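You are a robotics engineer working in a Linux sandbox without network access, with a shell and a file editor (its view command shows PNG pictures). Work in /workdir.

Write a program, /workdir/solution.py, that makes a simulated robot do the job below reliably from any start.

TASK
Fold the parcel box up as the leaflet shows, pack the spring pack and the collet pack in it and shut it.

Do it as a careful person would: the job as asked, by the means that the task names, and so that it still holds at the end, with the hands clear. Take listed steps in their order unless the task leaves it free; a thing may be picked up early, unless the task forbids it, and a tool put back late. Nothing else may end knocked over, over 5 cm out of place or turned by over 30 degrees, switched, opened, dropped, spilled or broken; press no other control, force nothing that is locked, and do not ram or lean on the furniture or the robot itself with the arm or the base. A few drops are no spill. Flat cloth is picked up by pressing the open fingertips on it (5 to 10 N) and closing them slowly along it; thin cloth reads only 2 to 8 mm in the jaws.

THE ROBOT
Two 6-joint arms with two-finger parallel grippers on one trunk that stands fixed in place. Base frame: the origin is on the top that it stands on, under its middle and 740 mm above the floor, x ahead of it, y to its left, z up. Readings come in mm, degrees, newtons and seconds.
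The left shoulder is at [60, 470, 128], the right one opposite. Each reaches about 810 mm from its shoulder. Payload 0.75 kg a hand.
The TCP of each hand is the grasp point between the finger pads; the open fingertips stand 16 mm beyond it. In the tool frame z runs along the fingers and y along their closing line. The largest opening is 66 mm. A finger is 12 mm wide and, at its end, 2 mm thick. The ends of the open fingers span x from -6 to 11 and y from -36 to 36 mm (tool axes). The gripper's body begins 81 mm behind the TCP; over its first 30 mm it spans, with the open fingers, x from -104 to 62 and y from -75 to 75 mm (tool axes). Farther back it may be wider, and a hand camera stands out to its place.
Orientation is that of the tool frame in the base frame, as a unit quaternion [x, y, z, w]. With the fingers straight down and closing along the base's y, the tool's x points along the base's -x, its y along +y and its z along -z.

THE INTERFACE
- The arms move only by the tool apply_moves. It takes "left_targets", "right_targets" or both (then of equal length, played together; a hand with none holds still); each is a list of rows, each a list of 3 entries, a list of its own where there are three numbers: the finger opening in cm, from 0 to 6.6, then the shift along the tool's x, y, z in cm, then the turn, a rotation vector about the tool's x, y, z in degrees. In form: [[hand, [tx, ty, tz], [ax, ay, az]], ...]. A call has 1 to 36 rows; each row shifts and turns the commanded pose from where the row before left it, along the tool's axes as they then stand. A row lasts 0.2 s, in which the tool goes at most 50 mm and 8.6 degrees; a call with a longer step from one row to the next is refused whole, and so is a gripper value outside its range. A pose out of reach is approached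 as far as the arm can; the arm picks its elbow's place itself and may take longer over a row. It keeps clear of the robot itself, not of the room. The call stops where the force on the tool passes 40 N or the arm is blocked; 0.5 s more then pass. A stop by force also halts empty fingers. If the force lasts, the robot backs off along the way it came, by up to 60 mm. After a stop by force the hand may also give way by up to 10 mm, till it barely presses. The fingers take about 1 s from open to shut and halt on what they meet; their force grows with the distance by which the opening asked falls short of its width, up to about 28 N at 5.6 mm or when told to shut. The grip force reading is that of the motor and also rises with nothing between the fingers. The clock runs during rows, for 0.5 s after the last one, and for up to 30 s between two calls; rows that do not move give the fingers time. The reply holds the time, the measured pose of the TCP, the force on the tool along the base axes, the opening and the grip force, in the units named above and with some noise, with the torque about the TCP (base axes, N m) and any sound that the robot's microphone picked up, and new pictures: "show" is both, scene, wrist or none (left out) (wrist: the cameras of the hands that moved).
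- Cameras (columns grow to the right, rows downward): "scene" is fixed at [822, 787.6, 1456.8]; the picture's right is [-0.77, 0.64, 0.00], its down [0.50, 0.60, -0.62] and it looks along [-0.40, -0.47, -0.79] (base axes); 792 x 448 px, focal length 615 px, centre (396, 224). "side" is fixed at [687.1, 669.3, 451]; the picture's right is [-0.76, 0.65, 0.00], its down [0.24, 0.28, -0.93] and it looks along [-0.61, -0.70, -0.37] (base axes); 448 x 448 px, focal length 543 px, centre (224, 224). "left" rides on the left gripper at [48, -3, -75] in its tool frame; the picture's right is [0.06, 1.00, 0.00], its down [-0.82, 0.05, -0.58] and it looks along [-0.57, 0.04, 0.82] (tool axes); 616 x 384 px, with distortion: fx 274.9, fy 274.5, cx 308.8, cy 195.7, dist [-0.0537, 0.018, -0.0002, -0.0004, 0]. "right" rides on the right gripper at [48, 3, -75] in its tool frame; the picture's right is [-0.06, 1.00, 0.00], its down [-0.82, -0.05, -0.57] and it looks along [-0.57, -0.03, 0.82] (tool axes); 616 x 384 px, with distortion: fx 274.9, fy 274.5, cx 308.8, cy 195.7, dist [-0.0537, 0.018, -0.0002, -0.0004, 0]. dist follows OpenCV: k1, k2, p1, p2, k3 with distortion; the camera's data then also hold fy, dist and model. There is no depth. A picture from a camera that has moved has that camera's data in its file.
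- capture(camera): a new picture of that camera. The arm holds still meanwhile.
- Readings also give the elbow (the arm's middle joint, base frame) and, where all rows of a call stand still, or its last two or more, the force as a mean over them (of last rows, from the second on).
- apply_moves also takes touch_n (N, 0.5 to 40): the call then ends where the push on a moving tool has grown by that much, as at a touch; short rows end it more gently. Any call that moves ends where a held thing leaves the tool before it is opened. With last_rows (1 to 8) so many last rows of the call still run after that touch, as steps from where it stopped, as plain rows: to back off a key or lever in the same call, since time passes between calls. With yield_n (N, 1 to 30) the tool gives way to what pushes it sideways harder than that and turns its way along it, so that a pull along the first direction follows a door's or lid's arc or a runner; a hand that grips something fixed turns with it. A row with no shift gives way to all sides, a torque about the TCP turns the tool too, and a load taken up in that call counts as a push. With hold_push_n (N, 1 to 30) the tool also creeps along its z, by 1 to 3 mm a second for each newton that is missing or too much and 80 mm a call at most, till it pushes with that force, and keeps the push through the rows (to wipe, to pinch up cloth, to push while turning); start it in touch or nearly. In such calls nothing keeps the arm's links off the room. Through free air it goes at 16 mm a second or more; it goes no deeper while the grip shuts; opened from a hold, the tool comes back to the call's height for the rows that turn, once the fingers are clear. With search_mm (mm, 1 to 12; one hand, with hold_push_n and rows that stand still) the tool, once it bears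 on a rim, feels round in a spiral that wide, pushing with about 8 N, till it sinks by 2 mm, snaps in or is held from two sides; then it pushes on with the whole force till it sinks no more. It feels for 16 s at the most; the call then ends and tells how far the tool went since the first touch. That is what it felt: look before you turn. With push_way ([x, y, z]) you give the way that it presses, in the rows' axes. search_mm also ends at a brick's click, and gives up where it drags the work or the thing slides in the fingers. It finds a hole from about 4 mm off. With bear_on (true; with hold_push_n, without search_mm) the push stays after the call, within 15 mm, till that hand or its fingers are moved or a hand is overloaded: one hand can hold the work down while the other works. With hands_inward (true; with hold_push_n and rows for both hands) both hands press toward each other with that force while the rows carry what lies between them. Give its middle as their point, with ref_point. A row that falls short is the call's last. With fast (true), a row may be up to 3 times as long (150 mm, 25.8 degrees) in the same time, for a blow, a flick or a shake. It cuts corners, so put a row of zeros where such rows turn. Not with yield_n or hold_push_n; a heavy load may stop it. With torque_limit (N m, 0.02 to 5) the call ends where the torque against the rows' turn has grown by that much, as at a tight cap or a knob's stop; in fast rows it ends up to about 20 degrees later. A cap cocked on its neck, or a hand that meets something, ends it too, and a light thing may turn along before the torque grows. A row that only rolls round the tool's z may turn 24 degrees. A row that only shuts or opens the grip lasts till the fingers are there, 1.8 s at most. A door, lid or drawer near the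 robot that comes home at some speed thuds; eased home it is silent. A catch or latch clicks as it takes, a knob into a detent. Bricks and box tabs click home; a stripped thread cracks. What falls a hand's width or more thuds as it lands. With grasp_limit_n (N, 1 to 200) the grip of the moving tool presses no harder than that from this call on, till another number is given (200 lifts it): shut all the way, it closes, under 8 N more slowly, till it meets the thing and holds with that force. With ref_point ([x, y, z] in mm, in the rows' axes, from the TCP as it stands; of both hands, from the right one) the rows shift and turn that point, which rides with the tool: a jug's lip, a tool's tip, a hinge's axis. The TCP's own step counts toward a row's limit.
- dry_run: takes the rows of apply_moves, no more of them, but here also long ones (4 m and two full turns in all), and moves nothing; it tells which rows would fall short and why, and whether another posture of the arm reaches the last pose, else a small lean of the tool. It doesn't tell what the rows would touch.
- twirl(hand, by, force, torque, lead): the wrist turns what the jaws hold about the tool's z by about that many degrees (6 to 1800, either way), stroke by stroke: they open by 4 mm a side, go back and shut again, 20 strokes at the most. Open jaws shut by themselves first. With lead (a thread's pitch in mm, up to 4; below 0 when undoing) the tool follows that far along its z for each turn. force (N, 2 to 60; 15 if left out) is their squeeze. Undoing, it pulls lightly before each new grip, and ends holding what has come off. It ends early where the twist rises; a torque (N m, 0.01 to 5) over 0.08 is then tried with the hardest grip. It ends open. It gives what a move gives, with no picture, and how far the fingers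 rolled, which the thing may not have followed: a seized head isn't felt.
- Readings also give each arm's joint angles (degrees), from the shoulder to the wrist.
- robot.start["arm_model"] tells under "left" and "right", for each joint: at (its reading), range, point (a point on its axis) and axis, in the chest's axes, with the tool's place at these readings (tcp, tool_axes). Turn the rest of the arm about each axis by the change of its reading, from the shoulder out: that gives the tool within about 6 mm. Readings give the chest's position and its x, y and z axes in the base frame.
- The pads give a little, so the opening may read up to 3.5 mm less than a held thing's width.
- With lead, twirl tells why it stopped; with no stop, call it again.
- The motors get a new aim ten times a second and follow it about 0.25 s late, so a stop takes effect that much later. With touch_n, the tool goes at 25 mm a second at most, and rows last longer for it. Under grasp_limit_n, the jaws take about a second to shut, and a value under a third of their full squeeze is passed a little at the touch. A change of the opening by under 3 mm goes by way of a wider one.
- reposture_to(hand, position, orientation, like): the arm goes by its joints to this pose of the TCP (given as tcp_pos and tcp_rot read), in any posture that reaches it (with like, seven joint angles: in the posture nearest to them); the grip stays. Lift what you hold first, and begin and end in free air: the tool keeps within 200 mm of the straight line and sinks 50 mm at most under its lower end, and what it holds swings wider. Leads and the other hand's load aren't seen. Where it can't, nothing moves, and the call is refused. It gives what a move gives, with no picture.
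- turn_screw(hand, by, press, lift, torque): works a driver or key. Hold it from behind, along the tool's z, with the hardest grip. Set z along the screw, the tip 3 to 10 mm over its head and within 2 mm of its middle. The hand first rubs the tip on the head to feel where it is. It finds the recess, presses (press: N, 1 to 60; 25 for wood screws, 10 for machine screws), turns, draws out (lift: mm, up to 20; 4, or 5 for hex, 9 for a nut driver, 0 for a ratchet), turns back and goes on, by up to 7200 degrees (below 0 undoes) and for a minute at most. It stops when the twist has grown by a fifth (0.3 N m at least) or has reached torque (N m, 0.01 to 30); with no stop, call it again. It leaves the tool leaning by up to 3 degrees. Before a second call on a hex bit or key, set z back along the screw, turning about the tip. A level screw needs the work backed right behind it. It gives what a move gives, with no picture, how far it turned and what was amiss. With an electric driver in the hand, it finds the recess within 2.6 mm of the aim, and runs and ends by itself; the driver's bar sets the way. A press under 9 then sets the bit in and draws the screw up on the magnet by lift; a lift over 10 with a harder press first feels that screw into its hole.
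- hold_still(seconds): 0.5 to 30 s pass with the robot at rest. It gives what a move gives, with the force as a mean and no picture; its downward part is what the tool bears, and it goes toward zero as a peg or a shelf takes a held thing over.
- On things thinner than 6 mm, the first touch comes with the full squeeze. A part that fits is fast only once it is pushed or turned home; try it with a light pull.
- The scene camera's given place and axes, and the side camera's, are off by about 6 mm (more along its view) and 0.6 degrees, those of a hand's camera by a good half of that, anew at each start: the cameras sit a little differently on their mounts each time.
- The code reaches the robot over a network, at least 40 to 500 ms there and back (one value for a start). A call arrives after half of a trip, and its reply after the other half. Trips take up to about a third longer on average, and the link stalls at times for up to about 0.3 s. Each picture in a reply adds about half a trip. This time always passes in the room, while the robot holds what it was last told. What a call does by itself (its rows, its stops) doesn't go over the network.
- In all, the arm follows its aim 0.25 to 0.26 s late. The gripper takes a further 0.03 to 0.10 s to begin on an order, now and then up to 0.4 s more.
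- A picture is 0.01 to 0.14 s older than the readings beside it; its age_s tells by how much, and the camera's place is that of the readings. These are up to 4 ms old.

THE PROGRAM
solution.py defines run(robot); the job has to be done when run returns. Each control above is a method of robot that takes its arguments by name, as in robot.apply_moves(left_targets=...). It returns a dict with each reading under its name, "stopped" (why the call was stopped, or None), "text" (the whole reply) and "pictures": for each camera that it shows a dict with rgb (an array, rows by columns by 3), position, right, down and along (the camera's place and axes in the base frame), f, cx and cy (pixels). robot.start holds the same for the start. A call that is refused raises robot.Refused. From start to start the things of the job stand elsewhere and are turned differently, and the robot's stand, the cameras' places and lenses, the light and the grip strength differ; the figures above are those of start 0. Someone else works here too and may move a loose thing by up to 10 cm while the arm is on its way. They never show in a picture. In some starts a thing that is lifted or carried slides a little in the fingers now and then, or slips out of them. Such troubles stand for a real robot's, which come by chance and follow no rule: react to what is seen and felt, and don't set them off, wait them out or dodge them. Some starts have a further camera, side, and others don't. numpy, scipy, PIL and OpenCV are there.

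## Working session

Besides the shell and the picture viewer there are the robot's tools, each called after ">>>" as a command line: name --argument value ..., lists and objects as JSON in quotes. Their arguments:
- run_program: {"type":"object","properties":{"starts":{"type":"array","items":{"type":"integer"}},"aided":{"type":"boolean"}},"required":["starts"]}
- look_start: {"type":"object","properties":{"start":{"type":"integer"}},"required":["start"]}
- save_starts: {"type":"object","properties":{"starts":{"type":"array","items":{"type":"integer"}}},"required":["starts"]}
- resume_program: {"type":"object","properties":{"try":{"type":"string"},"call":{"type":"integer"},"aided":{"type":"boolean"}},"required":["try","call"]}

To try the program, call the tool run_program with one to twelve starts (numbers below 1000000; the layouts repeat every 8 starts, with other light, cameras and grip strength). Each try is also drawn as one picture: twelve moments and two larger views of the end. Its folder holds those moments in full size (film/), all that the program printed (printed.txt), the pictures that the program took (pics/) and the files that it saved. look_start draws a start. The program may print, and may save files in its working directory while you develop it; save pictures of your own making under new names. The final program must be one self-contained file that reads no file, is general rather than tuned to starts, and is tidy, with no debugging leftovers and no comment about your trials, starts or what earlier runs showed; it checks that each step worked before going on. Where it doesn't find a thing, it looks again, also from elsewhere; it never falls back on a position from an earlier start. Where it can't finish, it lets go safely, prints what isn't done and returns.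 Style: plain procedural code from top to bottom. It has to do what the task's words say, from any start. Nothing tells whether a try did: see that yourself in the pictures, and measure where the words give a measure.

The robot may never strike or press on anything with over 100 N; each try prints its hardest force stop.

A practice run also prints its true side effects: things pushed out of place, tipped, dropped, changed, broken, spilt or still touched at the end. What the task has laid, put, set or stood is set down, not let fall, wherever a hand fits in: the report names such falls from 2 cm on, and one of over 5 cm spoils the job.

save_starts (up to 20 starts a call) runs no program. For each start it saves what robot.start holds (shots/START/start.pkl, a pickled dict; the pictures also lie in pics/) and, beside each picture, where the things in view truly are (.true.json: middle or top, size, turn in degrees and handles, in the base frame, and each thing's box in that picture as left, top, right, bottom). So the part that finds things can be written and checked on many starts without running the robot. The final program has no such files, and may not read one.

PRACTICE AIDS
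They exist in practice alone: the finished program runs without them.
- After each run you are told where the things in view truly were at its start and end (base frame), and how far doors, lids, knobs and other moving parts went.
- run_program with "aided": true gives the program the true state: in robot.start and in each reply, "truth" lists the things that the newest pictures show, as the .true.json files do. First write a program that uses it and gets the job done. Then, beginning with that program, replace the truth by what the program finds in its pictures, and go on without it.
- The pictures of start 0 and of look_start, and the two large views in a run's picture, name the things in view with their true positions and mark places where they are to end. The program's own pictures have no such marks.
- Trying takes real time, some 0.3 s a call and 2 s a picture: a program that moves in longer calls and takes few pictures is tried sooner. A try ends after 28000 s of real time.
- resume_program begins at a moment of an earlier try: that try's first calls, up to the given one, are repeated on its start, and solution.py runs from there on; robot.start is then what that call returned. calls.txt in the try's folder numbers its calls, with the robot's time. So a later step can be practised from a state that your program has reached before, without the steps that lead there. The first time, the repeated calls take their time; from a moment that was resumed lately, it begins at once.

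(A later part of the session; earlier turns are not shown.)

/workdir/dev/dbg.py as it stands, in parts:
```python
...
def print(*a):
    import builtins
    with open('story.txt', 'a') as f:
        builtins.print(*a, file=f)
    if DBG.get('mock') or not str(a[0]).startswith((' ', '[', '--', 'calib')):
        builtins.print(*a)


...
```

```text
start 85: the program ran to its end; ended at 960 s after 360 calls; force stops 0; side effects: none; picture: runs/082_start85/film.png
truly, at the start (base frame, mm): parcel box middle [212.0, 14.0, 2.0], turned -169.0 degrees; spring pack middle [4.0, 331.0, 9.0], turned 149.0 degrees; parcel box inside top [212.0, 12.0, 3.0], turned -169.0 degrees; collet pack middle [189.0, 345.0, 9.0], turned -164.0 degrees; parcel box left side middle [328.0, 36.0, 2.0], turned to 0.0 degrees (shut 90.0, open 0.0); parcel box left back ear middle [351.0, -84.0, 2.0], turned to 0.0 degrees (shut 90.0, open 0.0); parcel box back wall middle [235.0, -107.0, 2.0], turned to -0.0 degrees (shut 90.0, open 0.0); parcel box left front ear middle [304.0, 157.0, 2.0], turned to -0.0 degrees (shut 90.0, open 0.0); parcel box front wall middle [188.0, 135.0, 2.0], turned to -0.0 degrees (shut 90.0, open 0.0); parcel box wall top middle [182.0, 164.0, 2.0], turned to -0.0 degrees (shut 90.0, open 0.0); parcel box right side middle [96.0, -9.0, 2.0], turned to 0.0 degrees (shut 90.0, open 0.0); parcel box right back ear middle [119.0, -129.0, 2.0], turned to 0.0 degrees (shut 90.0, open 0.0); parcel box left lid wing middle [364.0, -206.0, 2.0], turned to 0.0 degrees (shut 90.0, open 0.0); parcel box inner wall middle [177.0, 193.0, 2.0], turned to -0.0 degrees (shut 90.0, open 0.0); parcel box lid middle [258.0, -223.0, 2.0], turned to 0.0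 degrees (shut 90.0, open 0.0); parcel box right front ear middle [72.0, 111.0, 2.0], turned to -0.0 degrees (shut 90.0, open 0.0)
truly, at the end (base frame, mm): parcel box middle [235.0, 76.0, 2.0], turned -175.0 degrees; spring pack middle [237.0, 41.0, 12.0], turned -176.0 degrees; parcel box inside top [235.0, 74.0, 3.0], turned -175.0 degrees; collet pack middle [233.0, 111.0, 12.0], turned -174.0 degrees; parcel box wall top middle [227.0, 169.0, 55.0], turned to 85.0 degrees (shut 90.0, open 0.0); parcel box front wall middle [227.0, 172.0, 28.0], turned to 89.5 degrees (shut 90.0, open 0.0); parcel box inner wall middle [228.0, 165.0, 29.0], turned to 94.2 degrees (shut 90.0, open 0.0); parcel box left front ear middle [289.0, 174.0, 28.0], turned to 89.6 degrees (shut 90.0, open 0.0); parcel box lid flap middle [228.0, 162.0, 26.0], turned to 88.7 degrees (shut 90.0, open 0.0); parcel box back wall middle [243.0, -20.0, 28.0], turned to 90.5 degrees (shut 90.0, open 0.0); parcel box left back ear middle [305.0, -12.0, 28.0], turned to 90.0 degrees (shut 90.0, open 0.0); parcel box right front ear middle [165.0, 164.0, 28.0], turned to 89.6 degrees (shut 90.0, open 0.0); parcel box right back ear middle [181.0, -22.0, 28.0], turned to 90.0 degrees (shut 90.0, open 0.0); parcel box lid middle [235.0, 71.0, 51.0], turned to 91.6 degrees (shut 90.0, open 0.0); parcel box left lid wing middle [323.0, 82.0, 30.0], turned to 88.0 degrees (shut 90.0, open 0.0); parcel box left side middle [327.0, 84.0, 28.0], turned to 89.4 degrees (shut 90.0, open 0.0)
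truly, parts that move: parcel box left side turns from 90 (shut) to 0 (open) degrees: 0 at the start, 0 to 91.5 on the way, 89.4 at the end; parcel box left back ear turns from 90 (shut) to 0 (open) degrees: 0 at the start, -1.4 to 140.5 on the way, 90 at the end; parcel box back wall turns from 90 (shut) to 0 (open) degrees: -0 at the start, -0.8 to 90.5 on the way, 90.5 at the end; parcel box left front ear turns from 90 (shut) to 0 (open) degrees: -0 at the start, -1.3 to 138.4 on the way, 89.6 at the end; parcel box front wall turns from 90 (shut) to 0 (open) degrees: -0 at the start, -0 to 94.8 on the way, 89.5 at the end; parcel box wall top turns from 90 (shut) to 0 (open) degrees: -0 at the start, -0.3 to 97.4 on the way, 85 at the end; parcel box right side turns from 90 (shut) to 0 (open) degrees: 0 at the start, 0 to 91.5 on the way, 89.4 at the end; parcel box right back ear turns from 90 (shut) to 0 (open) degrees: 0 at the start, -0.9 to 143.3 on the way, 90 at the end
The box is folded, packed and shut.

start 86: the program ran to its end; ended at 980 s after 352 calls; force stops 0; side effects: none; picture: runs/082_start86/film.png
truly, at the start (base frame, mm): parcel box middle [201.0, 37.0, 2.0], turned -166.0 degrees; spring pack middle [-2.0, 275.0, 9.0], turned 139.0 degrees; parcel box inside top [202.0, 35.0, 3.0], turned -166.0 degrees; collet pack middle [223.0, 327.0, 9.0], turned 151.0 degrees; parcel box lid flap middle [285.0, -308.0, 2.0], turned to 0.0 degrees (shut 90.0, open 0.0); parcel box left front ear middle [287.0, 184.0, 2.0], turned to -0.0 degrees (shut 90.0, open 0.0); parcel box inner wall middle [158.0, 214.0, 2.0], turned to -0.0 degrees (shut 90.0, open 0.0); parcel box wall top middle [165.0, 186.0, 2.0],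 turned to -0.0 degrees (shut 90.0, open 0.0); parcel box front wall middle [172.0, 157.0, 2.0], turned to -0.0 degrees (shut 90.0, open 0.0); parcel box left lid wing middle [364.0, -175.0, 2.0], turned to 0.0 degrees (shut 90.0, open 0.0); parcel box lid middle [259.0, -197.0, 2.0], turned to 0.0 degrees (shut 90.0, open 0.0); parcel box left side middle [316.0, 65.0, 2.0], turned to 0.0 degrees (shut 90.0, open 0.0); parcel box right lid wing middle [155.0, -226.0, 2.0], turned to 0.0 degrees (shut 90.0, open 0.0); parcel box right front ear middle [57.0, 128.0, 2.0], turned to -0.0 degrees (shut 90.0, open 0.0)
truly, at the end (base frame, mm): parcel box middle [234.0, 77.0, 2.0], turned -176.0 degrees; spring pack middle [236.0, 42.0, 12.0], turned -177.0 degrees; parcel box inside top [234.0, 75.0, 3.0], turned -176.0 degrees; collet pack middle [232.0, 109.0, 12.0], turned -175.0 degrees; parcel box wall top middle [227.0, 170.0, 55.0], turned to 86.4 degrees (shut 90.0, open 0.0); parcel box front wall middle [226.0, 173.0, 28.0], turned to 89.5 degrees (shut 90.0, open 0.0); parcel box inner wall middle [227.0, 166.0, 29.0], turned to 92.8 degrees (shut 90.0, open 0.0); parcel box back wall middle [241.0, -19.0, 28.0], turned to 90.5 degrees (shut 90.0, open 0.0); parcel box left front ear middle [289.0, 175.0, 28.0], turned to 89.6 degrees (shut 90.0, open 0.0); parcel box lid flap middle [227.0, 163.0, 28.0], turned to 89.2 degrees (shut 90.0, open 0.0); parcel box left back ear middle [303.0, -11.0, 28.0], turned to 90.0 degrees (shut 90.0, open 0.0); parcel box right front ear middle [164.0, 165.0, 28.0], turned to 89.6 degrees (shut 90.0, open 0.0); parcel box right back ear middle [178.0, -21.0, 28.0], turned to 90.0 degrees (shut 90.0, open 0.0); parcel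 box lid middle [234.0, 72.0, 52.0], turned to 91.1 degrees (shut 90.0, open 0.0); parcel box left lid wing middle [321.0, 82.0, 31.0], turned to 88.0 degrees (shut 90.0, open 0.0); parcel box left side middle [325.0, 84.0, 28.0], turned to 89.4 degrees (shut 90.0, open 0.0)
truly, parts that move: parcel box lid flap turns from 90 (shut) to 0 (open) degrees: 0 at the start, -10.5 to 126 on the way, 89.2 at the end; parcel box left front ear turns from 90 (shut) to 0 (open) degrees: -0 at the start, -1.2 to 140.5 on the way, 89.6 at the end; parcel box inner wall turns from 90 (shut) to 0 (open) degrees: -0 at the start, -0 to 98.2 on the way, 92.8 at the end; parcel box wall top turns from 90 (shut) to 0 (open) degrees: -0 at the start, -0.3 to 96.8 on the way, 86.4 at the end; parcel box front wall turns from 90 (shut) to 0 (open) degrees: -0 at the start, -2.5 to 96.5 on the way, 89.5 at the end; parcel box left lid wing turns from 90 (shut) to 0 (open) degrees: 0 at the start, 0 to 108.8 on the way, 88 at the end; parcel box lid turns from 90 (shut) to 0 (open) degrees: 0 at the start, -1.4 to 91.1 on the way, 91.1 at the end; parcel box left side turns from 90 (shut) to 0 (open) degrees: 0 at the start, 0 to 91.5 on the way, 89.4 at the end
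The box is folded, packed and shut.

start 87: the program ran to its end; ended at 926 s after 338 calls; force stops 0; side effects: none; picture: runs/082_start87/film.png
truly, at the start (base frame, mm): parcel box middle [158.0, 7.0, 2.0], turned -3.0 degrees; spring pack middle [270.0, -292.0, 9.0], turned -15.0 degrees; parcel box inside top [158.0, 8.0, 3.0], turned -3.0 degrees; collet pack middle [34.0, -340.0, 9.0], turned 22.0 degrees; parcel box right side middle [276.0, 1.0, 2.0], turned to 0.0 degrees (shut 90.0, open 0.0); leaflet middle [475.0, -22.0, 133.0], turned -86.0 degrees; parcel box right front ear middle [270.0, -121.0, 2.0], turned to -0.0 degrees (shut 90.0, open 0.0); parcel box right back ear middle [281.0, 124.0, 2.0], turned to 0.0 degrees (shut 90.0, open 0.0); parcel box front wall middle [152.0, -117.0, 2.0], turned to -0.0 degrees (shut 90.0, open 0.0); parcel box back wall middle [163.0, 130.0, 2.0], turned to -0.0 degrees (shut 90.0, open 0.0); parcel box wall top middle [151.0, -146.0, 2.0], turned to -0.0 degrees (shut 90.0, open 0.0); parcel box inner wall middle [150.0, -176.0, 2.0], turned to -0.0 degrees (shut 90.0, open 0.0); parcel box right lid wing middle [276.0, 246.0, 2.0], turned to 0.0 degrees (shut 90.0, open 0.0); parcel box left side middle [40.0, 12.0, 2.0], turned to 0.0 degrees (shut 90.0, open 0.0); parcel box left front ear middle [34.0, -111.0, 2.0], turned to -0.0 degrees (shut 90.0, open 0.0); parcel box lid middle [168.0, 248.0, 2.0], turned to 0.0 degrees (shut 90.0, open 0.0)
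truly, at the end (base frame, mm): parcel box middle [232.0, -77.0, 2.0], turned -5.0 degrees; spring pack middle [235.0, -42.0, 12.0], turned -4.0 degrees; parcel box inside top [232.0, -75.0, 3.0], turned -5.0 degrees; collet pack middle [228.0, -111.0, 12.0], turned -5.0 degrees; parcel box wall top middle [224.0, -170.0, 55.0], turned to 86.0 degrees (shut 90.0, open 0.0); parcel box front wall middle [224.0, -173.0, 28.0], turned to 89.5 degrees (shut 90.0, open 0.0); parcel box inner wall middle [225.0, -166.0, 29.0], turned to 93.3 degrees (shut 90.0, open 0.0); parcel box right front ear middle [287.0, -175.0, 28.0], turned to 89.6 degrees (shut 90.0, open 0.0); parcel box lid flap middle [225.0, -163.0, 26.0], turned to 88.7 degrees (shut 90.0, open 0.0); parcel box back wall middle [240.0, 19.0, 28.0], turned to 90.5 degrees (shut 90.0, open 0.0); parcel box right back ear middle [302.0, 11.0, 28.0], turned to 90.0 degrees (shut 90.0, open 0.0); parcel box left front ear middle [162.0, -165.0, 28.0], turned to 89.6 degrees (shut 90.0, open 0.0); parcel box left back ear middle [177.0, 21.0, 28.0], turned to 90.0 degrees (shut 90.0, open 0.0); parcel box lid middle [232.0, -72.0, 51.0], turned to 91.6 degrees (shut 90.0, open 0.0); parcel box right lid wing middle [319.0, -82.0, 30.0], turned to 88.0 degrees (shut 90.0, open 0.0); parcel box right side middle [323.0, -84.0, 28.0], turned to 89.4 degrees (shut 90.0, open 0.0)
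truly, parts that move: parcel box right side turns from 90 (shut) to 0 (open) degrees: 0 at the start, 0 to 91.5 on the way, 89.4 at the end; parcel box right front ear turns from 90 (shut) to 0 (open) degrees: -0 at the start, -0.9 to 139.8 on the way, 89.6 at the end; parcel box right back ear turns from 90 (shut) to 0 (open) degrees: 0 at the start, -0.9 to 138.7 on the way, 90 at the end; parcel box front wall turns from 90 (shut) to 0 (open) degrees: -0 at the start, -0.1 to 96.3 on the way, 89.5 at the end; parcel box back wall turns from 90 (shut) to 0 (open) degrees: -0 at the start, -0.2 to 90.5 on the way, 90.5 at the end; parcel box wall top turns from 90 (shut) to 0 (open) degrees: -0 at the start, -0.5 to 97.3 on the way, 86 at the end; parcel box inner wall turns from 90 (shut) to 0 (open) degrees: -0 at the start, -0 to 104.4 on the way, 93.3 at the end; parcel box right lid wing turns from 90 (shut) to 0 (open) degrees: 0 at the start, 0 to 108.2 on the way, 88 at the end
The box is folded, packed and shut.

start 88: the program ran to its end; ended at 979 s after 331 calls; force stops 0; side effects: none; picture: runs/082_start88/film.png
truly, at the start (base frame, mm): parcel box middle [166.0, -2.0, 2.0], turned 174.0 degrees; spring pack middle [79.0, 306.0, 9.0], turned -155.0 degrees; parcel box inside top [165.0, -4.0, 3.0], turned 174.0 degrees; collet pack middle [216.0, 252.0, 9.0], turned 161.0 degrees; parcel box left lid wing middle [249.0, -256.0, 2.0], turned to 0.0 degrees (shut 90.0, open 0.0); parcel box lid flap middle [130.0, -355.0, 2.0], turned to 0.0 degrees (shut 90.0, open 0.0); parcel box lid middle [142.0, -242.0, 2.0], turned to 0.0 degrees (shut 90.0, open 0.0); parcel box inner wall middle [184.0, 180.0, 2.0], turned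 to -0.0 degrees (shut 90.0, open 0.0); parcel box left back ear middle [271.0, -136.0, 2.0], turned to 0.0 degrees (shut 90.0, open 0.0); parcel box left front ear middle [295.0, 108.0, 2.0], turned to -0.0 degrees (shut 90.0, open 0.0); parcel box wall top middle [181.0, 150.0, 2.0], turned to -0.0 degrees (shut 90.0, open 0.0); parcel box front wall middle [178.0, 121.0, 2.0], turned to -0.0 degrees (shut 90.0, open 0.0)
truly, at the end (base frame, mm): parcel box middle [232.0, 77.0, 2.0], turned -176.0 degrees; spring pack middle [232.0, 43.0, 12.0], turned -177.0 degrees; parcel box inside top [232.0, 76.0, 3.0], turned -176.0 degrees; collet pack middle [230.0, 110.0, 12.0], turned -177.0 degrees; parcel box wall top middle [226.0, 171.0, 55.0], turned to 86.6 degrees (shut 90.0, open 0.0); parcel box front wall middle [226.0, 174.0, 28.0], turned to 89.5 degrees (shut 90.0, open 0.0); parcel box inner wall middle [226.0, 167.0, 29.0], turned to 92.6 degrees (shut 90.0, open 0.0); parcel box left front ear middle [288.0, 175.0, 28.0], turned to 89.6 degrees (shut 90.0, open 0.0); parcel box lid flap middle [227.0, 164.0, 26.0], turned to 88.7 degrees (shut 90.0, open 0.0); parcel box back wall middle [238.0, -19.0, 28.0], turned to 90.5 degrees (shut 90.0, open 0.0); parcel box left back ear middle [300.0, -12.0, 28.0], turned to 90.0 degrees (shut 90.0, open 0.0); parcel box right front ear middle [164.0, 167.0, 28.0], turned to 89.6 degrees (shut 90.0, open 0.0); parcel box right back ear middle [176.0, -20.0, 28.0], turned to 90.0 degrees (shut 90.0, open 0.0); parcel box lid middle [232.0, 73.0, 51.0], turned to 91.6 degrees (shut 90.0, open 0.0); parcel box left lid wing middle [320.0, 81.0, 30.0], turned to 88.0 degrees (shut 90.0, open 0.0); parcel box left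 side middle [324.0, 83.0, 28.0], turned to 89.4 degrees (shut 90.0, open 0.0)
truly, parts that move: parcel box left lid wing turns from 90 (shut) to 0 (open) degrees: 0 at the start, 0 to 108.3 on the way, 88 at the end; parcel box lid flap turns from 90 (shut) to 0 (open) degrees: 0 at the start, -12.2 to 129.5 on the way, 88.7 at the end; parcel box lid turns from 90 (shut) to 0 (open) degrees: 0 at the start, -1.5 to 91.6 on the way, 91.6 at the end; parcel box inner wall turns from 90 (shut) to 0 (open) degrees: -0 at the start, -0 to 101.3 on the way, 92.6 at the end; parcel box left back ear turns from 90 (shut) to 0 (open) degrees: 0 at the start, -1 to 139.5 on the way, 90 at the end; parcel box left front ear turns from 90 (shut) to 0 (open) degrees: -0 at the start, -1 to 139.2 on the way, 89.6 at the end; parcel box wall top turns from 90 (shut) to 0 (open) degrees: -0 at the start, -0.5 to 97.3 on the way, 86.6 at the end; parcel box front wall turns from 90 (shut) to 0 (open) degrees: -0 at the start, -0.1 to 95.4 on the way, 89.5 at the end
The box is folded, packed and shut.

start 89: the program ran to its end; ended at 961 s after 353 calls; force stops 0; side effects: none; picture: runs/082_start89/film.png
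truly, at the start (base frame, mm): parcel box middle [255.0, -3.0, 2.0], turned -167.0 degrees; spring pack middle [13.0, 286.0, 9.0], turned 165.0 degrees; parcel box inside top [255.0, -5.0, 3.0], turned -167.0 degrees; collet pack middle [231.0, 302.0, 9.0], turned -177.0 degrees; parcel box lid flap middle [337.0, -348.0, 2.0], turned to 0.0 degrees (shut 90.0, open 0.0); parcel box lid middle [311.0, -238.0, 2.0], turned to 0.0 degrees (shut 90.0, open 0.0); parcel box left lid wing middle [417.0, -216.0, 2.0], turned to 0.0 degrees (shut 90.0, open 0.0); parcel box right lid wing middle [207.0, -266.0, 2.0], turned to 0.0 degrees (shut 90.0, open 0.0); parcel box inner wall middle [212.0, 174.0, 2.0], turned to -0.0 degrees (shut 90.0, open 0.0); parcel box left front ear middle [341.0, 144.0, 2.0], turned to -0.0 degrees (shut 90.0, open 0.0); parcel box wall top middle [219.0, 146.0, 2.0], turned to -0.0 degrees (shut 90.0, open 0.0); parcel box front wall middle [226.0, 117.0, 2.0], turned to -0.0 degrees (shut 90.0, open 0.0); parcel box back wall middle [283.0, -123.0, 2.0], turned to -0.0 degrees (shut 90.0, open 0.0); parcel box left back ear middle [398.0, -95.0, 2.0], turned to 0.0 degrees (shut 90.0, open 0.0); parcel box right back ear middle [169.0, -150.0, 2.0], turned to 0.0 degrees (shut 90.0, open 0.0)
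truly, at the end (base frame, mm): parcel box middle [234.0, 73.0, 2.0], turned -175.0 degrees; spring pack middle [236.0, 39.0, 12.0], turned -175.0 degrees; parcel box inside top [234.0, 71.0, 3.0], turned -175.0 degrees; collet pack middle [233.0, 107.0, 12.0], turned -177.0 degrees; parcel box wall top middle [225.0, 166.0, 55.0], turned to 84.3 degrees (shut 90.0, open 0.0); parcel box front wall middle [225.0, 169.0, 28.0], turned to 89.5 degrees (shut 90.0, open 0.0); parcel box inner wall middle [225.0, 162.0, 29.0], turned to 94.9 degrees (shut 90.0, open 0.0); parcel box lid flap middle [226.0, 159.0, 27.0], turned to 89.1 degrees (shut 90.0, open 0.0); parcel box left front ear middle [287.0, 172.0, 28.0], turned to 89.6 degrees (shut 90.0, open 0.0); parcel box back wall middle [243.0, -23.0, 28.0], turned to 90.4 degrees (shut 90.0, open 0.0); parcel box left back ear middle [304.0, -14.0, 28.0], turned to 90.0 degrees (shut 90.0, open 0.0); parcel box right front ear middle [163.0, 160.0, 28.0], turned to 89.6 degrees (shut 90.0, open 0.0); parcel box right back ear middle [180.0, -25.0, 28.0], turned to 90.0 degrees (shut 90.0, open 0.0); parcel box lid middle [234.0, 69.0, 52.0], turned to 91.2 degrees (shut 90.0, open 0.0); parcel box left lid wing middle [321.0, 80.0, 31.0], turned to 88.0 degrees (shut 90.0, open 0.0); parcel box left side middle [325.0, 81.0, 28.0], turned to 89.4 degrees (shut 90.0, open 0.0)
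truly, parts that move: parcel box lid flap turns from 90 (shut) to 0 (open) degrees: 0 at the start, -11.8 to 124.2 on the way, 89.1 at the end; parcel box lid turns from 90 (shut) to 0 (open) degrees: 0 at the start, -2.8 to 91.2 on the way, 91.2 at the end; parcel box left lid wing turns from 90 (shut) to 0 (open) degrees: 0 at the start, 0 to 108.8 on the way, 88 at the end; parcel box right lid wing turns from 90 (shut) to 0 (open) degrees: 0 at the start, 0 to 108.5 on the way, 88 at the end; parcel box inner wall turns from 90 (shut) to 0 (open) degrees: -0 at the start, -0 to 100.2 on the way, 94.9 at the end; parcel box left front ear turns from 90 (shut) to 0 (open) degrees: -0 at the start, -1.2 to 138.7 on the way, 89.6 at the end; parcel box wall top turns from 90 (shut) to 0 (open) degrees: -0 at the start, -0.5 to 97 on the way, 84.3 at the end; parcel box front wall turns from 90 (shut) to 0 (open) degrees: -0 at the start, -0.4 to 96 on the way, 89.5 at the end
The box is folded, packed and shut.

start 90: the program ran to its end; ended at 1018 s after 358 calls; force stops 0; side effects: none; picture: runs/082_start90/film.png
truly, at the start (base frame, mm): parcel box middle [190.0, -6.0, 2.0], turned 177.0 degrees; spring pack middle [42.0, 240.0, 9.0], turned -176.0 degrees; parcel box inside top [190.0, -8.0, 3.0], turned 177.0 degrees; collet pack middle [198.0, 307.0, 9.0], turned -153.0 degrees; parcel box left side middle [308.0, -13.0, 2.0], turned to 0.0 degrees (shut 90.0, open 0.0); parcel box left front ear middle [315.0, 110.0, 2.0], turned to -0.0 degrees (shut 90.0, open 0.0); parcel box front wall middle [197.0, 117.0, 2.0], turned to -0.0 degrees (shut 90.0, open 0.0); parcel box left back ear middle [301.0, -135.0, 2.0],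 turned to 0.0 degrees (shut 90.0, open 0.0); parcel box wall top middle [199.0, 147.0, 2.0], turned to -0.0 degrees (shut 90.0, open 0.0); parcel box back wall middle [183.0, -129.0, 2.0], turned to -0.0 degrees (shut 90.0, open 0.0); parcel box inner wall middle [201.0, 176.0, 2.0], turned to -0.0 degrees (shut 90.0, open 0.0); parcel box right side middle [72.0, 1.0, 2.0], turned to 0.0 degrees (shut 90.0, open 0.0); parcel box right front ear middle [79.0, 123.0, 2.0], turned to -0.0 degrees (shut 90.0, open 0.0); parcel box right back ear middle [65.0, -121.0, 2.0], turned to 0.0 degrees (shut 90.0, open 0.0); parcel box left lid wing middle [284.0, -257.0, 2.0], turned to 0.0 degrees (shut 90.0, open 0.0); parcel box lid middle [176.0, -247.0, 2.0], turned to 0.0 degrees (shut 90.0, open 0.0)
truly, at the end (base frame, mm): parcel box middle [227.0, 70.0, 2.0], turned -174.0 degrees; spring pack middle [231.0, 35.0, 12.0], turned -174.0 degrees; parcel box inside top [227.0, 68.0, 3.0], turned -174.0 degrees; collet pack middle [226.0, 102.0, 12.0], turned -174.0 degrees; parcel box wall top middle [217.0, 163.0, 55.0], turned to 86.9 degrees (shut 90.0, open 0.0); parcel box front wall middle [217.0, 166.0, 28.0], turned to 89.5 degrees (shut 90.0, open 0.0); parcel box inner wall middle [217.0, 159.0, 29.0], turned to 92.4 degrees (shut 90.0, open 0.0); parcel box lid flap middle [218.0, 156.0, 29.0], turned to 89.8 degrees (shut 90.0, open 0.0); parcel box left front ear middle [279.0, 169.0, 28.0], turned to 89.6 degrees (shut 90.0, open 0.0); parcel box back wall middle [237.0, -26.0, 28.0], turned to 90.5 degrees (shut 90.0, open 0.0); parcel box left back ear middle [299.0, -16.0, 28.0], turned to 90.0 degrees (shut 90.0, open 0.0); parcel box right front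 ear middle [155.0, 156.0, 28.0], turned to 89.6 degrees (shut 90.0, open 0.0); parcel box right back ear middle [175.0, -30.0, 28.0], turned to 90.0 degrees (shut 90.0, open 0.0); parcel box lid middle [227.0, 65.0, 53.0], turned to 90.5 degrees (shut 90.0, open 0.0); parcel box left lid wing middle [314.0, 78.0, 32.0], turned to 88.0 degrees (shut 90.0, open 0.0); parcel box left side middle [318.0, 79.0, 28.0], turned to 89.3 degrees (shut 90.0, open 0.0)
truly, parts that move: parcel box left side turns from 90 (shut) to 0 (open) degrees: 0 at the start, 0 to 91.5 on the way, 89.3 at the end; parcel box left front ear turns from 90 (shut) to 0 (open) degrees: -0 at the start, -1.3 to 139.7 on the way, 89.6 at the end; parcel box front wall turns from 90 (shut) to 0 (open) degrees: -0 at the start, -0.4 to 96.2 on the way, 89.5 at the end; parcel box left back ear turns from 90 (shut) to 0 (open) degrees: 0 at the start, -1.3 to 139.2 on the way, 90 at the end; parcel box wall top turns from 90 (shut) to 0 (open) degrees: -0 at the start, -0.4 to 98.5 on the way, 86.9 at the end; parcel box back wall turns from 90 (shut) to 0 (open) degrees: -0 at the start, -0.9 to 90.5 on the way, 90.5 at the end; parcel box inner wall turns from 90 (shut) to 0 (open) degrees: -0 at the start, -0 to 97.2 on the way, 92.4 at the end; parcel box right side turns from 90 (shut) to 0 (open) degrees: 0 at the start, 0 to 91.5 on the way, 89.3 at the end
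Trouble with packing the collet pack: stopped in row 9 (left hand): the held thing left the tool; the commanded pose is now the measured one.
The box is folded, packed and shut.

start 91: the program ran to its end; ended at 957 s after 343 calls; force stops 0; side effects: none; picture: runs/082_start91/film.png
truly, at the start (base frame, mm): parcel box middle [211.0, -2.0, 2.0], turned 173.0 degrees; spring pack middle [67.0, 313.0, 9.0], turned -155.0 degrees; parcel box inside top [210.0, -4.0, 3.0], turned 173.0 degrees; collet pack middle [200.0, 322.0, 9.0], turned -144.0 degrees; parcel box left lid wing middle [287.0, -258.0, 2.0], turned to 0.0 degrees (shut 90.0, open 0.0); parcel box lid flap middle [166.0, -354.0, 2.0], turned to 0.0 degrees (shut 90.0, open 0.0); parcel box lid middle [180.0, -241.0, 2.0], turned to 0.0 degrees (shut 90.0, open 0.0); parcel box inner wall middle [234.0, 179.0, 2.0], turned to -0.0 degrees (shut 90.0, open 0.0); parcel box wall top middle [230.0, 150.0, 2.0], turned to -0.0 degrees (shut 90.0, open 0.0); parcel box left back ear middle [312.0, -138.0, 2.0], turned to 0.0 degrees (shut 90.0, open 0.0); parcel box front wall middle [226.0, 120.0, 2.0], turned to -0.0 degrees (shut 90.0, open 0.0); parcel box left front ear middle [343.0, 105.0, 2.0], turned to -0.0 degrees (shut 90.0, open 0.0); parcel box right front ear middle [109.0, 134.0, 2.0], turned to -0.0 degrees (shut 90.0, open 0.0); parcel box back wall middle [195.0, -124.0, 2.0], turned to -0.0 degrees (shut 90.0, open 0.0); parcel box right lid wing middle [73.0, -231.0, 2.0], turned to 0.0 degrees (shut 90.0, open 0.0)
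truly, at the end (base frame, mm): parcel box middle [243.0, 73.0, 2.0], turned -175.0 degrees; spring pack middle [248.0, 40.0, 12.0], turned -176.0 degrees; parcel box inside top [243.0, 72.0, 3.0], turned -175.0 degrees; collet pack middle [241.0, 107.0, 12.0], turned -177.0 degrees; parcel box wall top middle [236.0, 167.0, 55.0], turned to 82.5 degrees (shut 90.0, open 0.0); parcel box front wall middle [235.0, 170.0, 28.0], turned to 89.5 degrees (shut 90.0, open 0.0); parcel box inner wall middle [236.0, 163.0, 29.0], turned to 96.6 degrees (shut 90.0, open 0.0); parcel box back wall middle [251.0, -23.0, 28.0], turned to 90.5 degrees (shut 90.0, open 0.0); parcel box lid flap middle [236.0, 160.0, 31.0], turned to 90.2 degrees (shut 90.0, open 0.0); parcel box left front ear middle [298.0, 172.0, 28.0], turned to 89.6 degrees (shut 90.0, open 0.0); parcel box left back ear middle [313.0, -14.0, 28.0], turned to 90.0 degrees (shut 90.0, open 0.0); parcel box right front ear middle [173.0, 162.0, 28.0], turned to 89.6 degrees (shut 90.0, open 0.0); parcel box right back ear middle [188.0, -24.0, 28.0], turned to 90.0 degrees (shut 90.0, open 0.0); parcel box lid middle [243.0, 69.0, 54.0], turned to 90.1 degrees (shut 90.0, open 0.0); parcel box left lid wing middle [331.0, 79.0, 33.0], turned to 87.9 degrees (shut 90.0, open 0.0); parcel box left side middle [335.0, 81.0, 28.0], turned to 89.3 degrees (shut 90.0, open 0.0)
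truly, parts that move: parcel box left lid wing turns from 90 (shut) to 0 (open) degrees: 0 at the start, 0 to 107.3 on the way, 87.9 at the end; parcel box lid flap turns from 90 (shut) to 0 (open) degrees: 0 at the start, -8.9 to 122 on the way, 90.2 at the end; parcel box lid turns from 90 (shut) to 0 (open) degrees: 0 at the start, -1.5 to 90.1 on the way, 90.1 at the end; parcel box inner wall turns from 90 (shut) to 0 (open) degrees: -0 at the start, -0 to 110.6 on the way, 96.6 at the end; parcel box wall top turns from 90 (shut) to 0 (open) degrees: -0 at the start, -0.4 to 96.9 on the way, 82.5 at the end; parcel box left back ear turns from 90 (shut) to 0 (open) degrees: 0 at the start, -0.7 to 139.5 on the way, 90 at the end; parcel box front wall turns from 90 (shut) to 0 (open) degrees: -0 at the start, -0.4 to 97.6 on the way, 89.5 at the end; parcel box left front ear turns from 90 (shut) to 0 (open) degrees: -0 at the start, -0.7 to 139.5 on the way, 89.6 at the end
The box is folded, packed and shut.

start 92: the program ran to its end; ended at 991 s after 373 calls; force stops 0; side effects: none; picture: runs/082_start92/film.png
truly, at the start (base frame, mm): parcel box middle [203.0, -36.0, 2.0], turned -164.0 degrees; spring pack middle [49.0, 296.0, 9.0], turned 148.0 degrees; parcel box inside top [203.0, -37.0, 3.0], turned -164.0 degrees; collet pack middle [267.0, 272.0, 9.0], turned 178.0 degrees; parcel box lid flap middle [302.0, -376.0, 2.0], turned to 0.0 degrees (shut 90.0, open 0.0); parcel box left lid wing middle [375.0, -241.0, 2.0], turned to 0.0 degrees (shut 90.0, open 0.0); parcel box lid middle [270.0, -267.0, 2.0], turned to -0.0 degrees (shut 90.0, open 0.0); parcel box right lid wing middle [168.0, -301.0, 2.0],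 turned to 0.0 degrees (shut 90.0, open 0.0); parcel box left back ear middle [350.0, -120.0, 2.0], turned to 0.0 degrees (shut 90.0, open 0.0); parcel box back wall middle [237.0, -154.0, 2.0], turned to -0.0 degrees (shut 90.0, open 0.0); parcel box right back ear middle [124.0, -186.0, 2.0], turned to 0.0 degrees (shut 90.0, open 0.0)
truly, at the end (base frame, mm): parcel box middle [231.0, 75.0, 2.0], turned -177.0 degrees; spring pack middle [234.0, 41.0, 12.0], turned -178.0 degrees; parcel box inside top [231.0, 73.0, 3.0], turned -177.0 degrees; collet pack middle [229.0, 108.0, 12.0], turned -178.0 degrees; parcel box wall top middle [226.0, 168.0, 55.0], turned to 84.8 degrees (shut 90.0, open 0.0); parcel box front wall middle [226.0, 171.0, 28.0], turned to 89.5 degrees (shut 90.0, open 0.0); parcel box inner wall middle [227.0, 164.0, 29.0], turned to 94.4 degrees (shut 90.0, open 0.0); parcel box back wall middle [236.0, -22.0, 28.0], turned to 90.4 degrees (shut 90.0, open 0.0); parcel box left front ear middle [289.0, 171.0, 28.0], turned to 89.6 degrees (shut 90.0, open 0.0); parcel box lid flap middle [227.0, 161.0, 27.0], turned to 89.0 degrees (shut 90.0, open 0.0); parcel box left back ear middle [298.0, -15.0, 28.0], turned to 90.0 degrees (shut 90.0, open 0.0); parcel box right front ear middle [164.0, 165.0, 28.0], turned to 89.6 degrees (shut 90.0, open 0.0); parcel box right back ear middle [173.0, -22.0, 28.0], turned to 90.0 degrees (shut 90.0, open 0.0); parcel box lid middle [231.0, 70.0, 52.0], turned to 91.2 degrees (shut 90.0, open 0.0); parcel box left lid wing middle [319.0, 77.0, 31.0], turned to 88.0 degrees (shut 90.0, open 0.0); parcel box left side middle [323.0, 79.0, 28.0], turned to 89.4 degrees (shut 90.0, open 0.0)
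truly, parts that move: parcel box lid flap turns from 90 (shut) to 0 (open) degrees: 0 at the start, -12.4 to 124.7 on the way, 89 at the end; parcel box left lid wing turns from 90 (shut) to 0 (open) degrees: 0 at the start, 0 to 108.4 on the way, 88 at the end; parcel box lid turns from 90 (shut) to 0 (open) degrees: -0 at the start, -2.5 to 91.2 on the way, 91.2 at the end; parcel box right lid wing turns from 90 (shut) to 0 (open) degrees: 0 at the start, 0 to 108.3 on the way, 88 at the end; parcel box left back ear turns from 90 (shut) to 0 (open) degrees: 0 at the start, -1.3 to 138.5 on the way, 90 at the end; parcel box back wall turns from 90 (shut) to 0 (open) degrees: -0 at the start, -1.1 to 90.5 on the way, 90.4 at the end; parcel box right back ear turns from 90 (shut) to 0 (open) degrees: 0 at the start, -0.8 to 143 on the way, 90 at the end; parcel box inner wall turns from 90 (shut) to 0 (open) degrees: -0 at the start, -4 to 100.4 on the way, 94.4 at the end
The box is folded, packed and shut.

start 93: the program ran to its end; ended at 1281 s after 518 calls; force stops 0; side effects: none; picture: runs/082_start93/film.png
truly, at the start (base frame, mm): parcel box middle [212.0, 14.0, 2.0], turned -169.0 degrees; spring pack middle [4.0, 331.0, 9.0], turned 149.0 degrees; parcel box inside top [212.0, 12.0, 3.0], turned -169.0 degrees; collet pack middle [189.0, 345.0, 9.0], turned -164.0 degrees; parcel box lid flap middle [280.0, -334.0, 2.0], turned to 0.0 degrees (shut 90.0, open 0.0); parcel box left lid wing middle [364.0, -206.0, 2.0], turned to 0.0 degrees (shut 90.0, open 0.0); parcel box lid middle [258.0, -223.0, 2.0], turned to 0.0 degrees (shut 90.0, open 0.0); parcel box right lid wing middle [153.0, -247.0, 2.0], turned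 to 0.0 degrees (shut 90.0, open 0.0); parcel box left back ear middle [351.0, -84.0, 2.0], turned to 0.0 degrees (shut 90.0, open 0.0); parcel box back wall middle [235.0, -107.0, 2.0], turned to -0.0 degrees (shut 90.0, open 0.0)
truly, at the end (base frame, mm): parcel box middle [237.0, 66.0, 2.0], turned 180.0 degrees; spring pack middle [9.0, 409.0, 9.0], turned 151.0 degrees; parcel box inside top [237.0, 65.0, 3.0], turned 180.0 degrees; collet pack middle [189.0, 345.0, 9.0], turned -164.0 degrees; parcel box lid flap middle [235.0, -247.0, 120.0], turned to 60.3 degrees (shut 90.0, open 0.0); parcel box lid middle [235.0, -162.0, 61.0], turned to -1.0 degrees (shut 90.0, open 0.0); parcel box left lid wing middle [335.0, -159.0, 78.0], turned to 54.6 degrees (shut 90.0, open 0.0); parcel box right lid wing middle [136.0, -158.0, 78.0], turned to 54.0 degrees (shut 90.0, open 0.0); parcel box wall top middle [237.0, 160.0, 55.0], turned to 82.9 degrees (shut 90.0, open 0.0); parcel box front wall middle [237.0, 163.0, 28.0], turned to 89.5 degrees (shut 90.0, open 0.0); parcel box inner wall middle [237.0, 156.0, 29.0], turned to 96.3 degrees (shut 90.0, open 0.0); parcel box left back ear middle [299.0, -31.0, 29.0], turned to 81.6 degrees (shut 90.0, open 0.0); parcel box left front ear middle [300.0, 159.0, 29.0], turned to 89.9 degrees (shut 90.0, open 0.0); parcel box back wall middle [236.0, -54.0, 13.0], turned to 25.0 degrees (shut 90.0, open 0.0); parcel box right back ear middle [173.0, -31.0, 29.0], turned to 81.6 degrees (shut 90.0, open 0.0); parcel box right front ear middle [175.0, 160.0, 29.0], turned to 89.9 degrees (shut 90.0, open 0.0)
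truly, parts that move: parcel box lid flap turns from 90 (shut) to 0 (open) degrees: 0 at the start, -10.9 to 119.2 on the way, 60.3 at the end; parcel box left lid wing turns from 90 (shut) to 0 (open) degrees: 0 at the start, -0.3 to 108.4 on the way, 54.6 at the end; parcel box lid turns from 90 (shut) to 0 (open) degrees: 0 at the start, -1.6 to 13.8 on the way, -1 at the end; parcel box right lid wing turns from 90 (shut) to 0 (open) degrees: 0 at the start, 0 to 108 on the way, 54 at the end; parcel box left back ear turns from 90 (shut) to 0 (open) degrees: 0 at the start, -1.1 to 139.4 on the way, 81.6 at the end; parcel box back wall turns from 90 (shut) to 0 (open) degrees: -0 at the start, -0.7 to 86.5 on the way, 25 at the end; parcel box inner wall turns from 90 (shut) to 0 (open) degrees: -0 at the start, -0 to 100.2 on the way, 96.3 at the end; parcel box wall top turns from 90 (shut) to 0 (open) degrees: -0 at the start, -0.4 to 97.3 on the way, 82.9 at the end
Trouble with packing the spring pack: the spring pack is not to be seen.
Trouble with packing the spring pack: the spring pack is not to be seen.
Trouble with packing the spring pack: the spring pack is not to be seen.
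Trouble with packing the spring pack: the spring pack is not to be seen.
Trouble with packing the spring pack: the spring pack is not to be seen.
Giving up, as packing the spring pack keeps going wrong. Not done: packing the spring pack, packing the collet pack, tucking the wings in, shutting the lid.
```

```bash
cd /workdir; ls runs/082_start93/pics | wc -l; ls runs/082_start93/pics | sed -n '150,330p' | grep png | tr '\n' ' '; sed -n '285,345p' runs/082_start93/calls.txt | cut -c1-110
```

```text
422
324_left.png 326_left.png 328_left.png 330_scene.png 331_left.png 331_right.png 333_left.png 335_left.png 337_scene.png 338_left.png 338_right.png 340_left.png 342_left.png 344_scene.png 345_left.png 345_right.png 347_left.png 349_left.png 351_left.png 361_left.png 361_right.png 363_scene.png 364_left.png 364_right.png 366_left.png 368_left.png 370_scene.png 371_left.png 371_right.png 373_left.png 375_left.png 377_left.png 379_scene.png 380_left.png 380_right.png 382_left.png 384_left.png 386_scene.png 387_left.png 387_right.png 389_left.png 391_left.png 393_scene.png 394_left.png 394_right.png 396_left.png 398_left.png 400_left.png 410_left.png 410_right.png 412_scene.png 413_left.png 413_right.png 415_left.png 417_left.png 419_scene.png 420_left.png 420_right.png 422_left.png 424_left.png 426_left.png 428_scene.png 429_left.png 429_right.png 431_left.png 433_left.png 435_scene.png 436_left.png 436_right.png 438_left.png 440_left.png 442_scene.png 443_left.png 443_right.png 445_left.png 447_left.png 449_left.png 459_left.png 459_right.png 461_scene.png 462_left.png 462_right.png 464_left.png 466_left.png 468_scene.png 469_left.png 469_right.png 471_left.png 473_left.png 475_left.png 477_scene.png 285 779.1 s apply_moves
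286 779.9 s apply_moves
287 782.3 s apply_moves
288 783.1 s apply_moves
289 786.0 s apply_moves
290 786.0 s capture
291 786.8 s apply_moves
292 793.0 s apply_moves
293 793.8 s apply_moves
294 799.9 s apply_moves
295 800.6 s apply_moves
296 805.7 s apply_moves
297 805.7 s capture
298 806.5 s apply_moves
299 813.7 s apply_moves
300 814.5 s apply_moves
301 816.9 s apply_moves
302 817.6 s apply_moves
303 819.8 s apply_moves
304 820.6 s apply_moves
305 822.9 s apply_moves
306 824.2 s apply_moves
307 825.6 s apply_moves
308 826.9 s apply_moves
309 828.9 s apply_moves
310 830.9 s apply_moves
311 832.4 s apply_moves
312 833.8 s apply_moves
313 837.3 s apply_moves
314 838.0 s apply_moves
315 839.4 s apply_moves
316 839.5 s capture
317 840.3 s apply_moves
318 848.2 s apply_moves
319 849.0 s apply_moves
320 851.3 s apply_moves
321 852.1 s apply_moves
322 856.8 s apply_moves
323 856.9 s capture
324 857.7 s apply_moves
325 866.7 s apply_moves
326 867.5 s apply_moves
327 869.9 s apply_moves
328 870.7 s apply_moves
329 873.2 s apply_moves
330 874.0 s apply_moves
331 879.0 s apply_moves
332 879.0 s capture
333 879.9 s apply_moves
334 888.2 s apply_moves
335 889.0 s apply_moves
336 891.4 s apply_moves
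337 892.1 s apply_moves
338 894.8 s apply_moves
339 894.9 s capture
340 895.7 s apply_moves
341 902.4 s apply_moves
342 903.3 s apply_moves
343 905.7 s apply_moves
344 906.5 s apply_moves
345 909.6 s apply_moves
```

View /workdir/runs/082_start93/film.png

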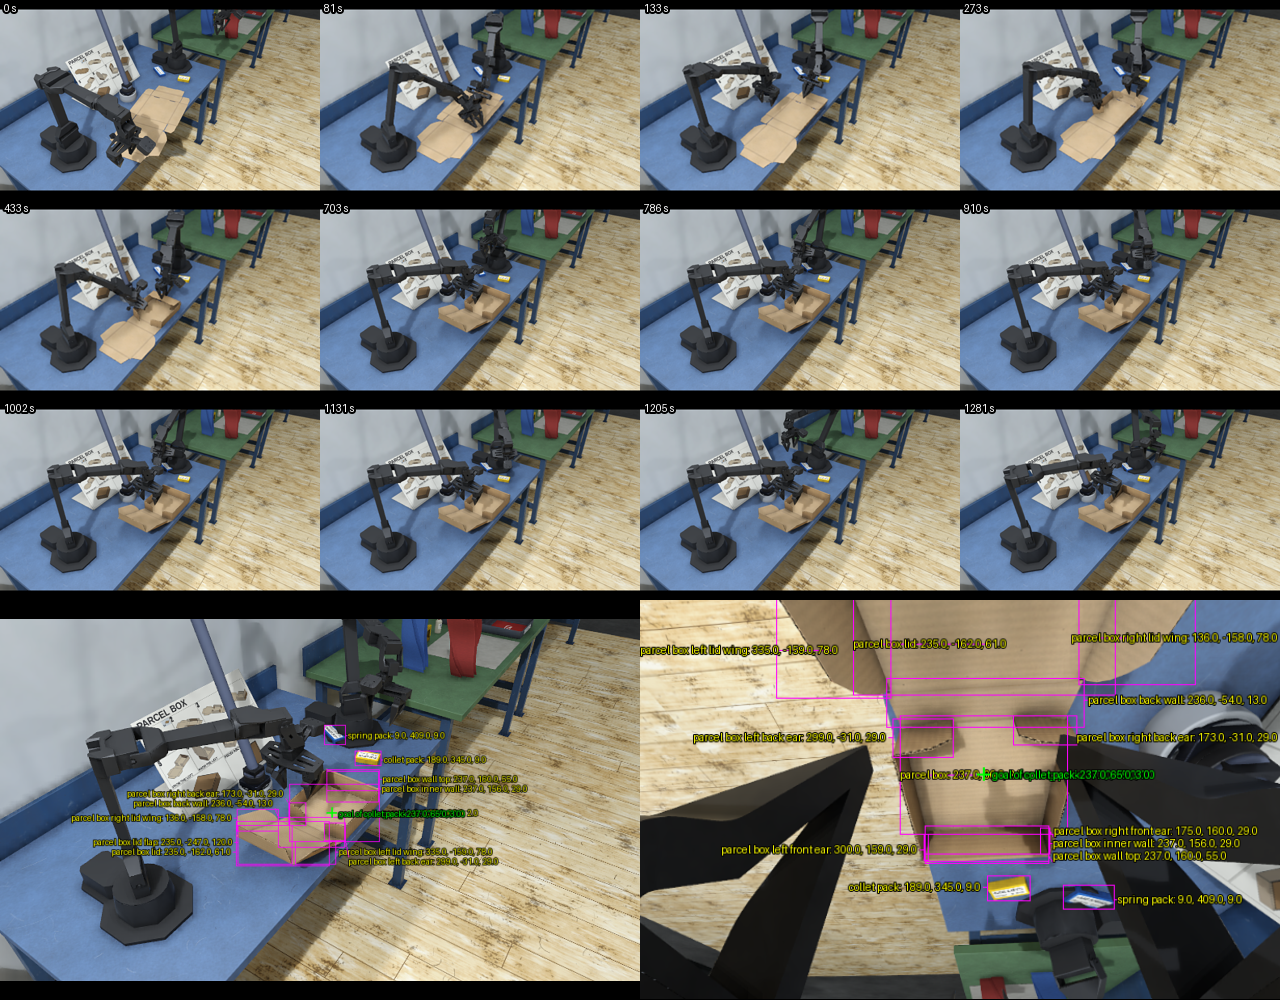

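```bash
cd /workdir; ls runs/082_start93/pics | grep png | sed -n '66,100p' | tr '\n' ' '; python3 - <<'E'
import cv2,numpy as np,glob,os
fs=sorted(glob.glob('runs/082_start93/pics/*_left.png'))
fs=[f for f in fs if 290<=int(os.path.basename(f)[:3])<=351]
print([os.path.basename(f)[:3] for f in fs])
ims=[]
for f in fs[:24]:
    i=cv2.resize(cv2.imread(f)[::-1,::-1],None,fx=.6,fy=.6,interpolation=cv2.INTER_AREA); cv2.putText(i,os.path.basename(f)[:3],(5,20),0,.6,(0,255,255),2); ims.append(i)
while len(ims)%4: ims.append(ims[0]*0)
cv2.imwrite('m.png',np.vstack([np.hstack(ims[i:i+4]) for i in range(0,len(ims),4)]))
E
```

```text
312_right.png 314_scene.png 315_left.png 315_right.png 317_left.png 319_left.png 321_scene.png 322_left.png 322_right.png 324_left.png 326_left.png 328_left.png 330_scene.png 331_left.png 331_right.png 333_left.png 335_left.png 337_scene.png 338_left.png 338_right.png 340_left.png 342_left.png 344_scene.png 345_left.png 345_right.png 347_left.png 349_left.png 351_left.png 361_left.png 361_right.png 363_scene.png 364_left.png 364_right.png 366_left.png 368_left.png ['297', '300', '303', '305', '312', '315', '317', '319', '322', '324', '326', '328', '331', '333', '335', '338', '340', '342', '345', '347', '349', '351']
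```

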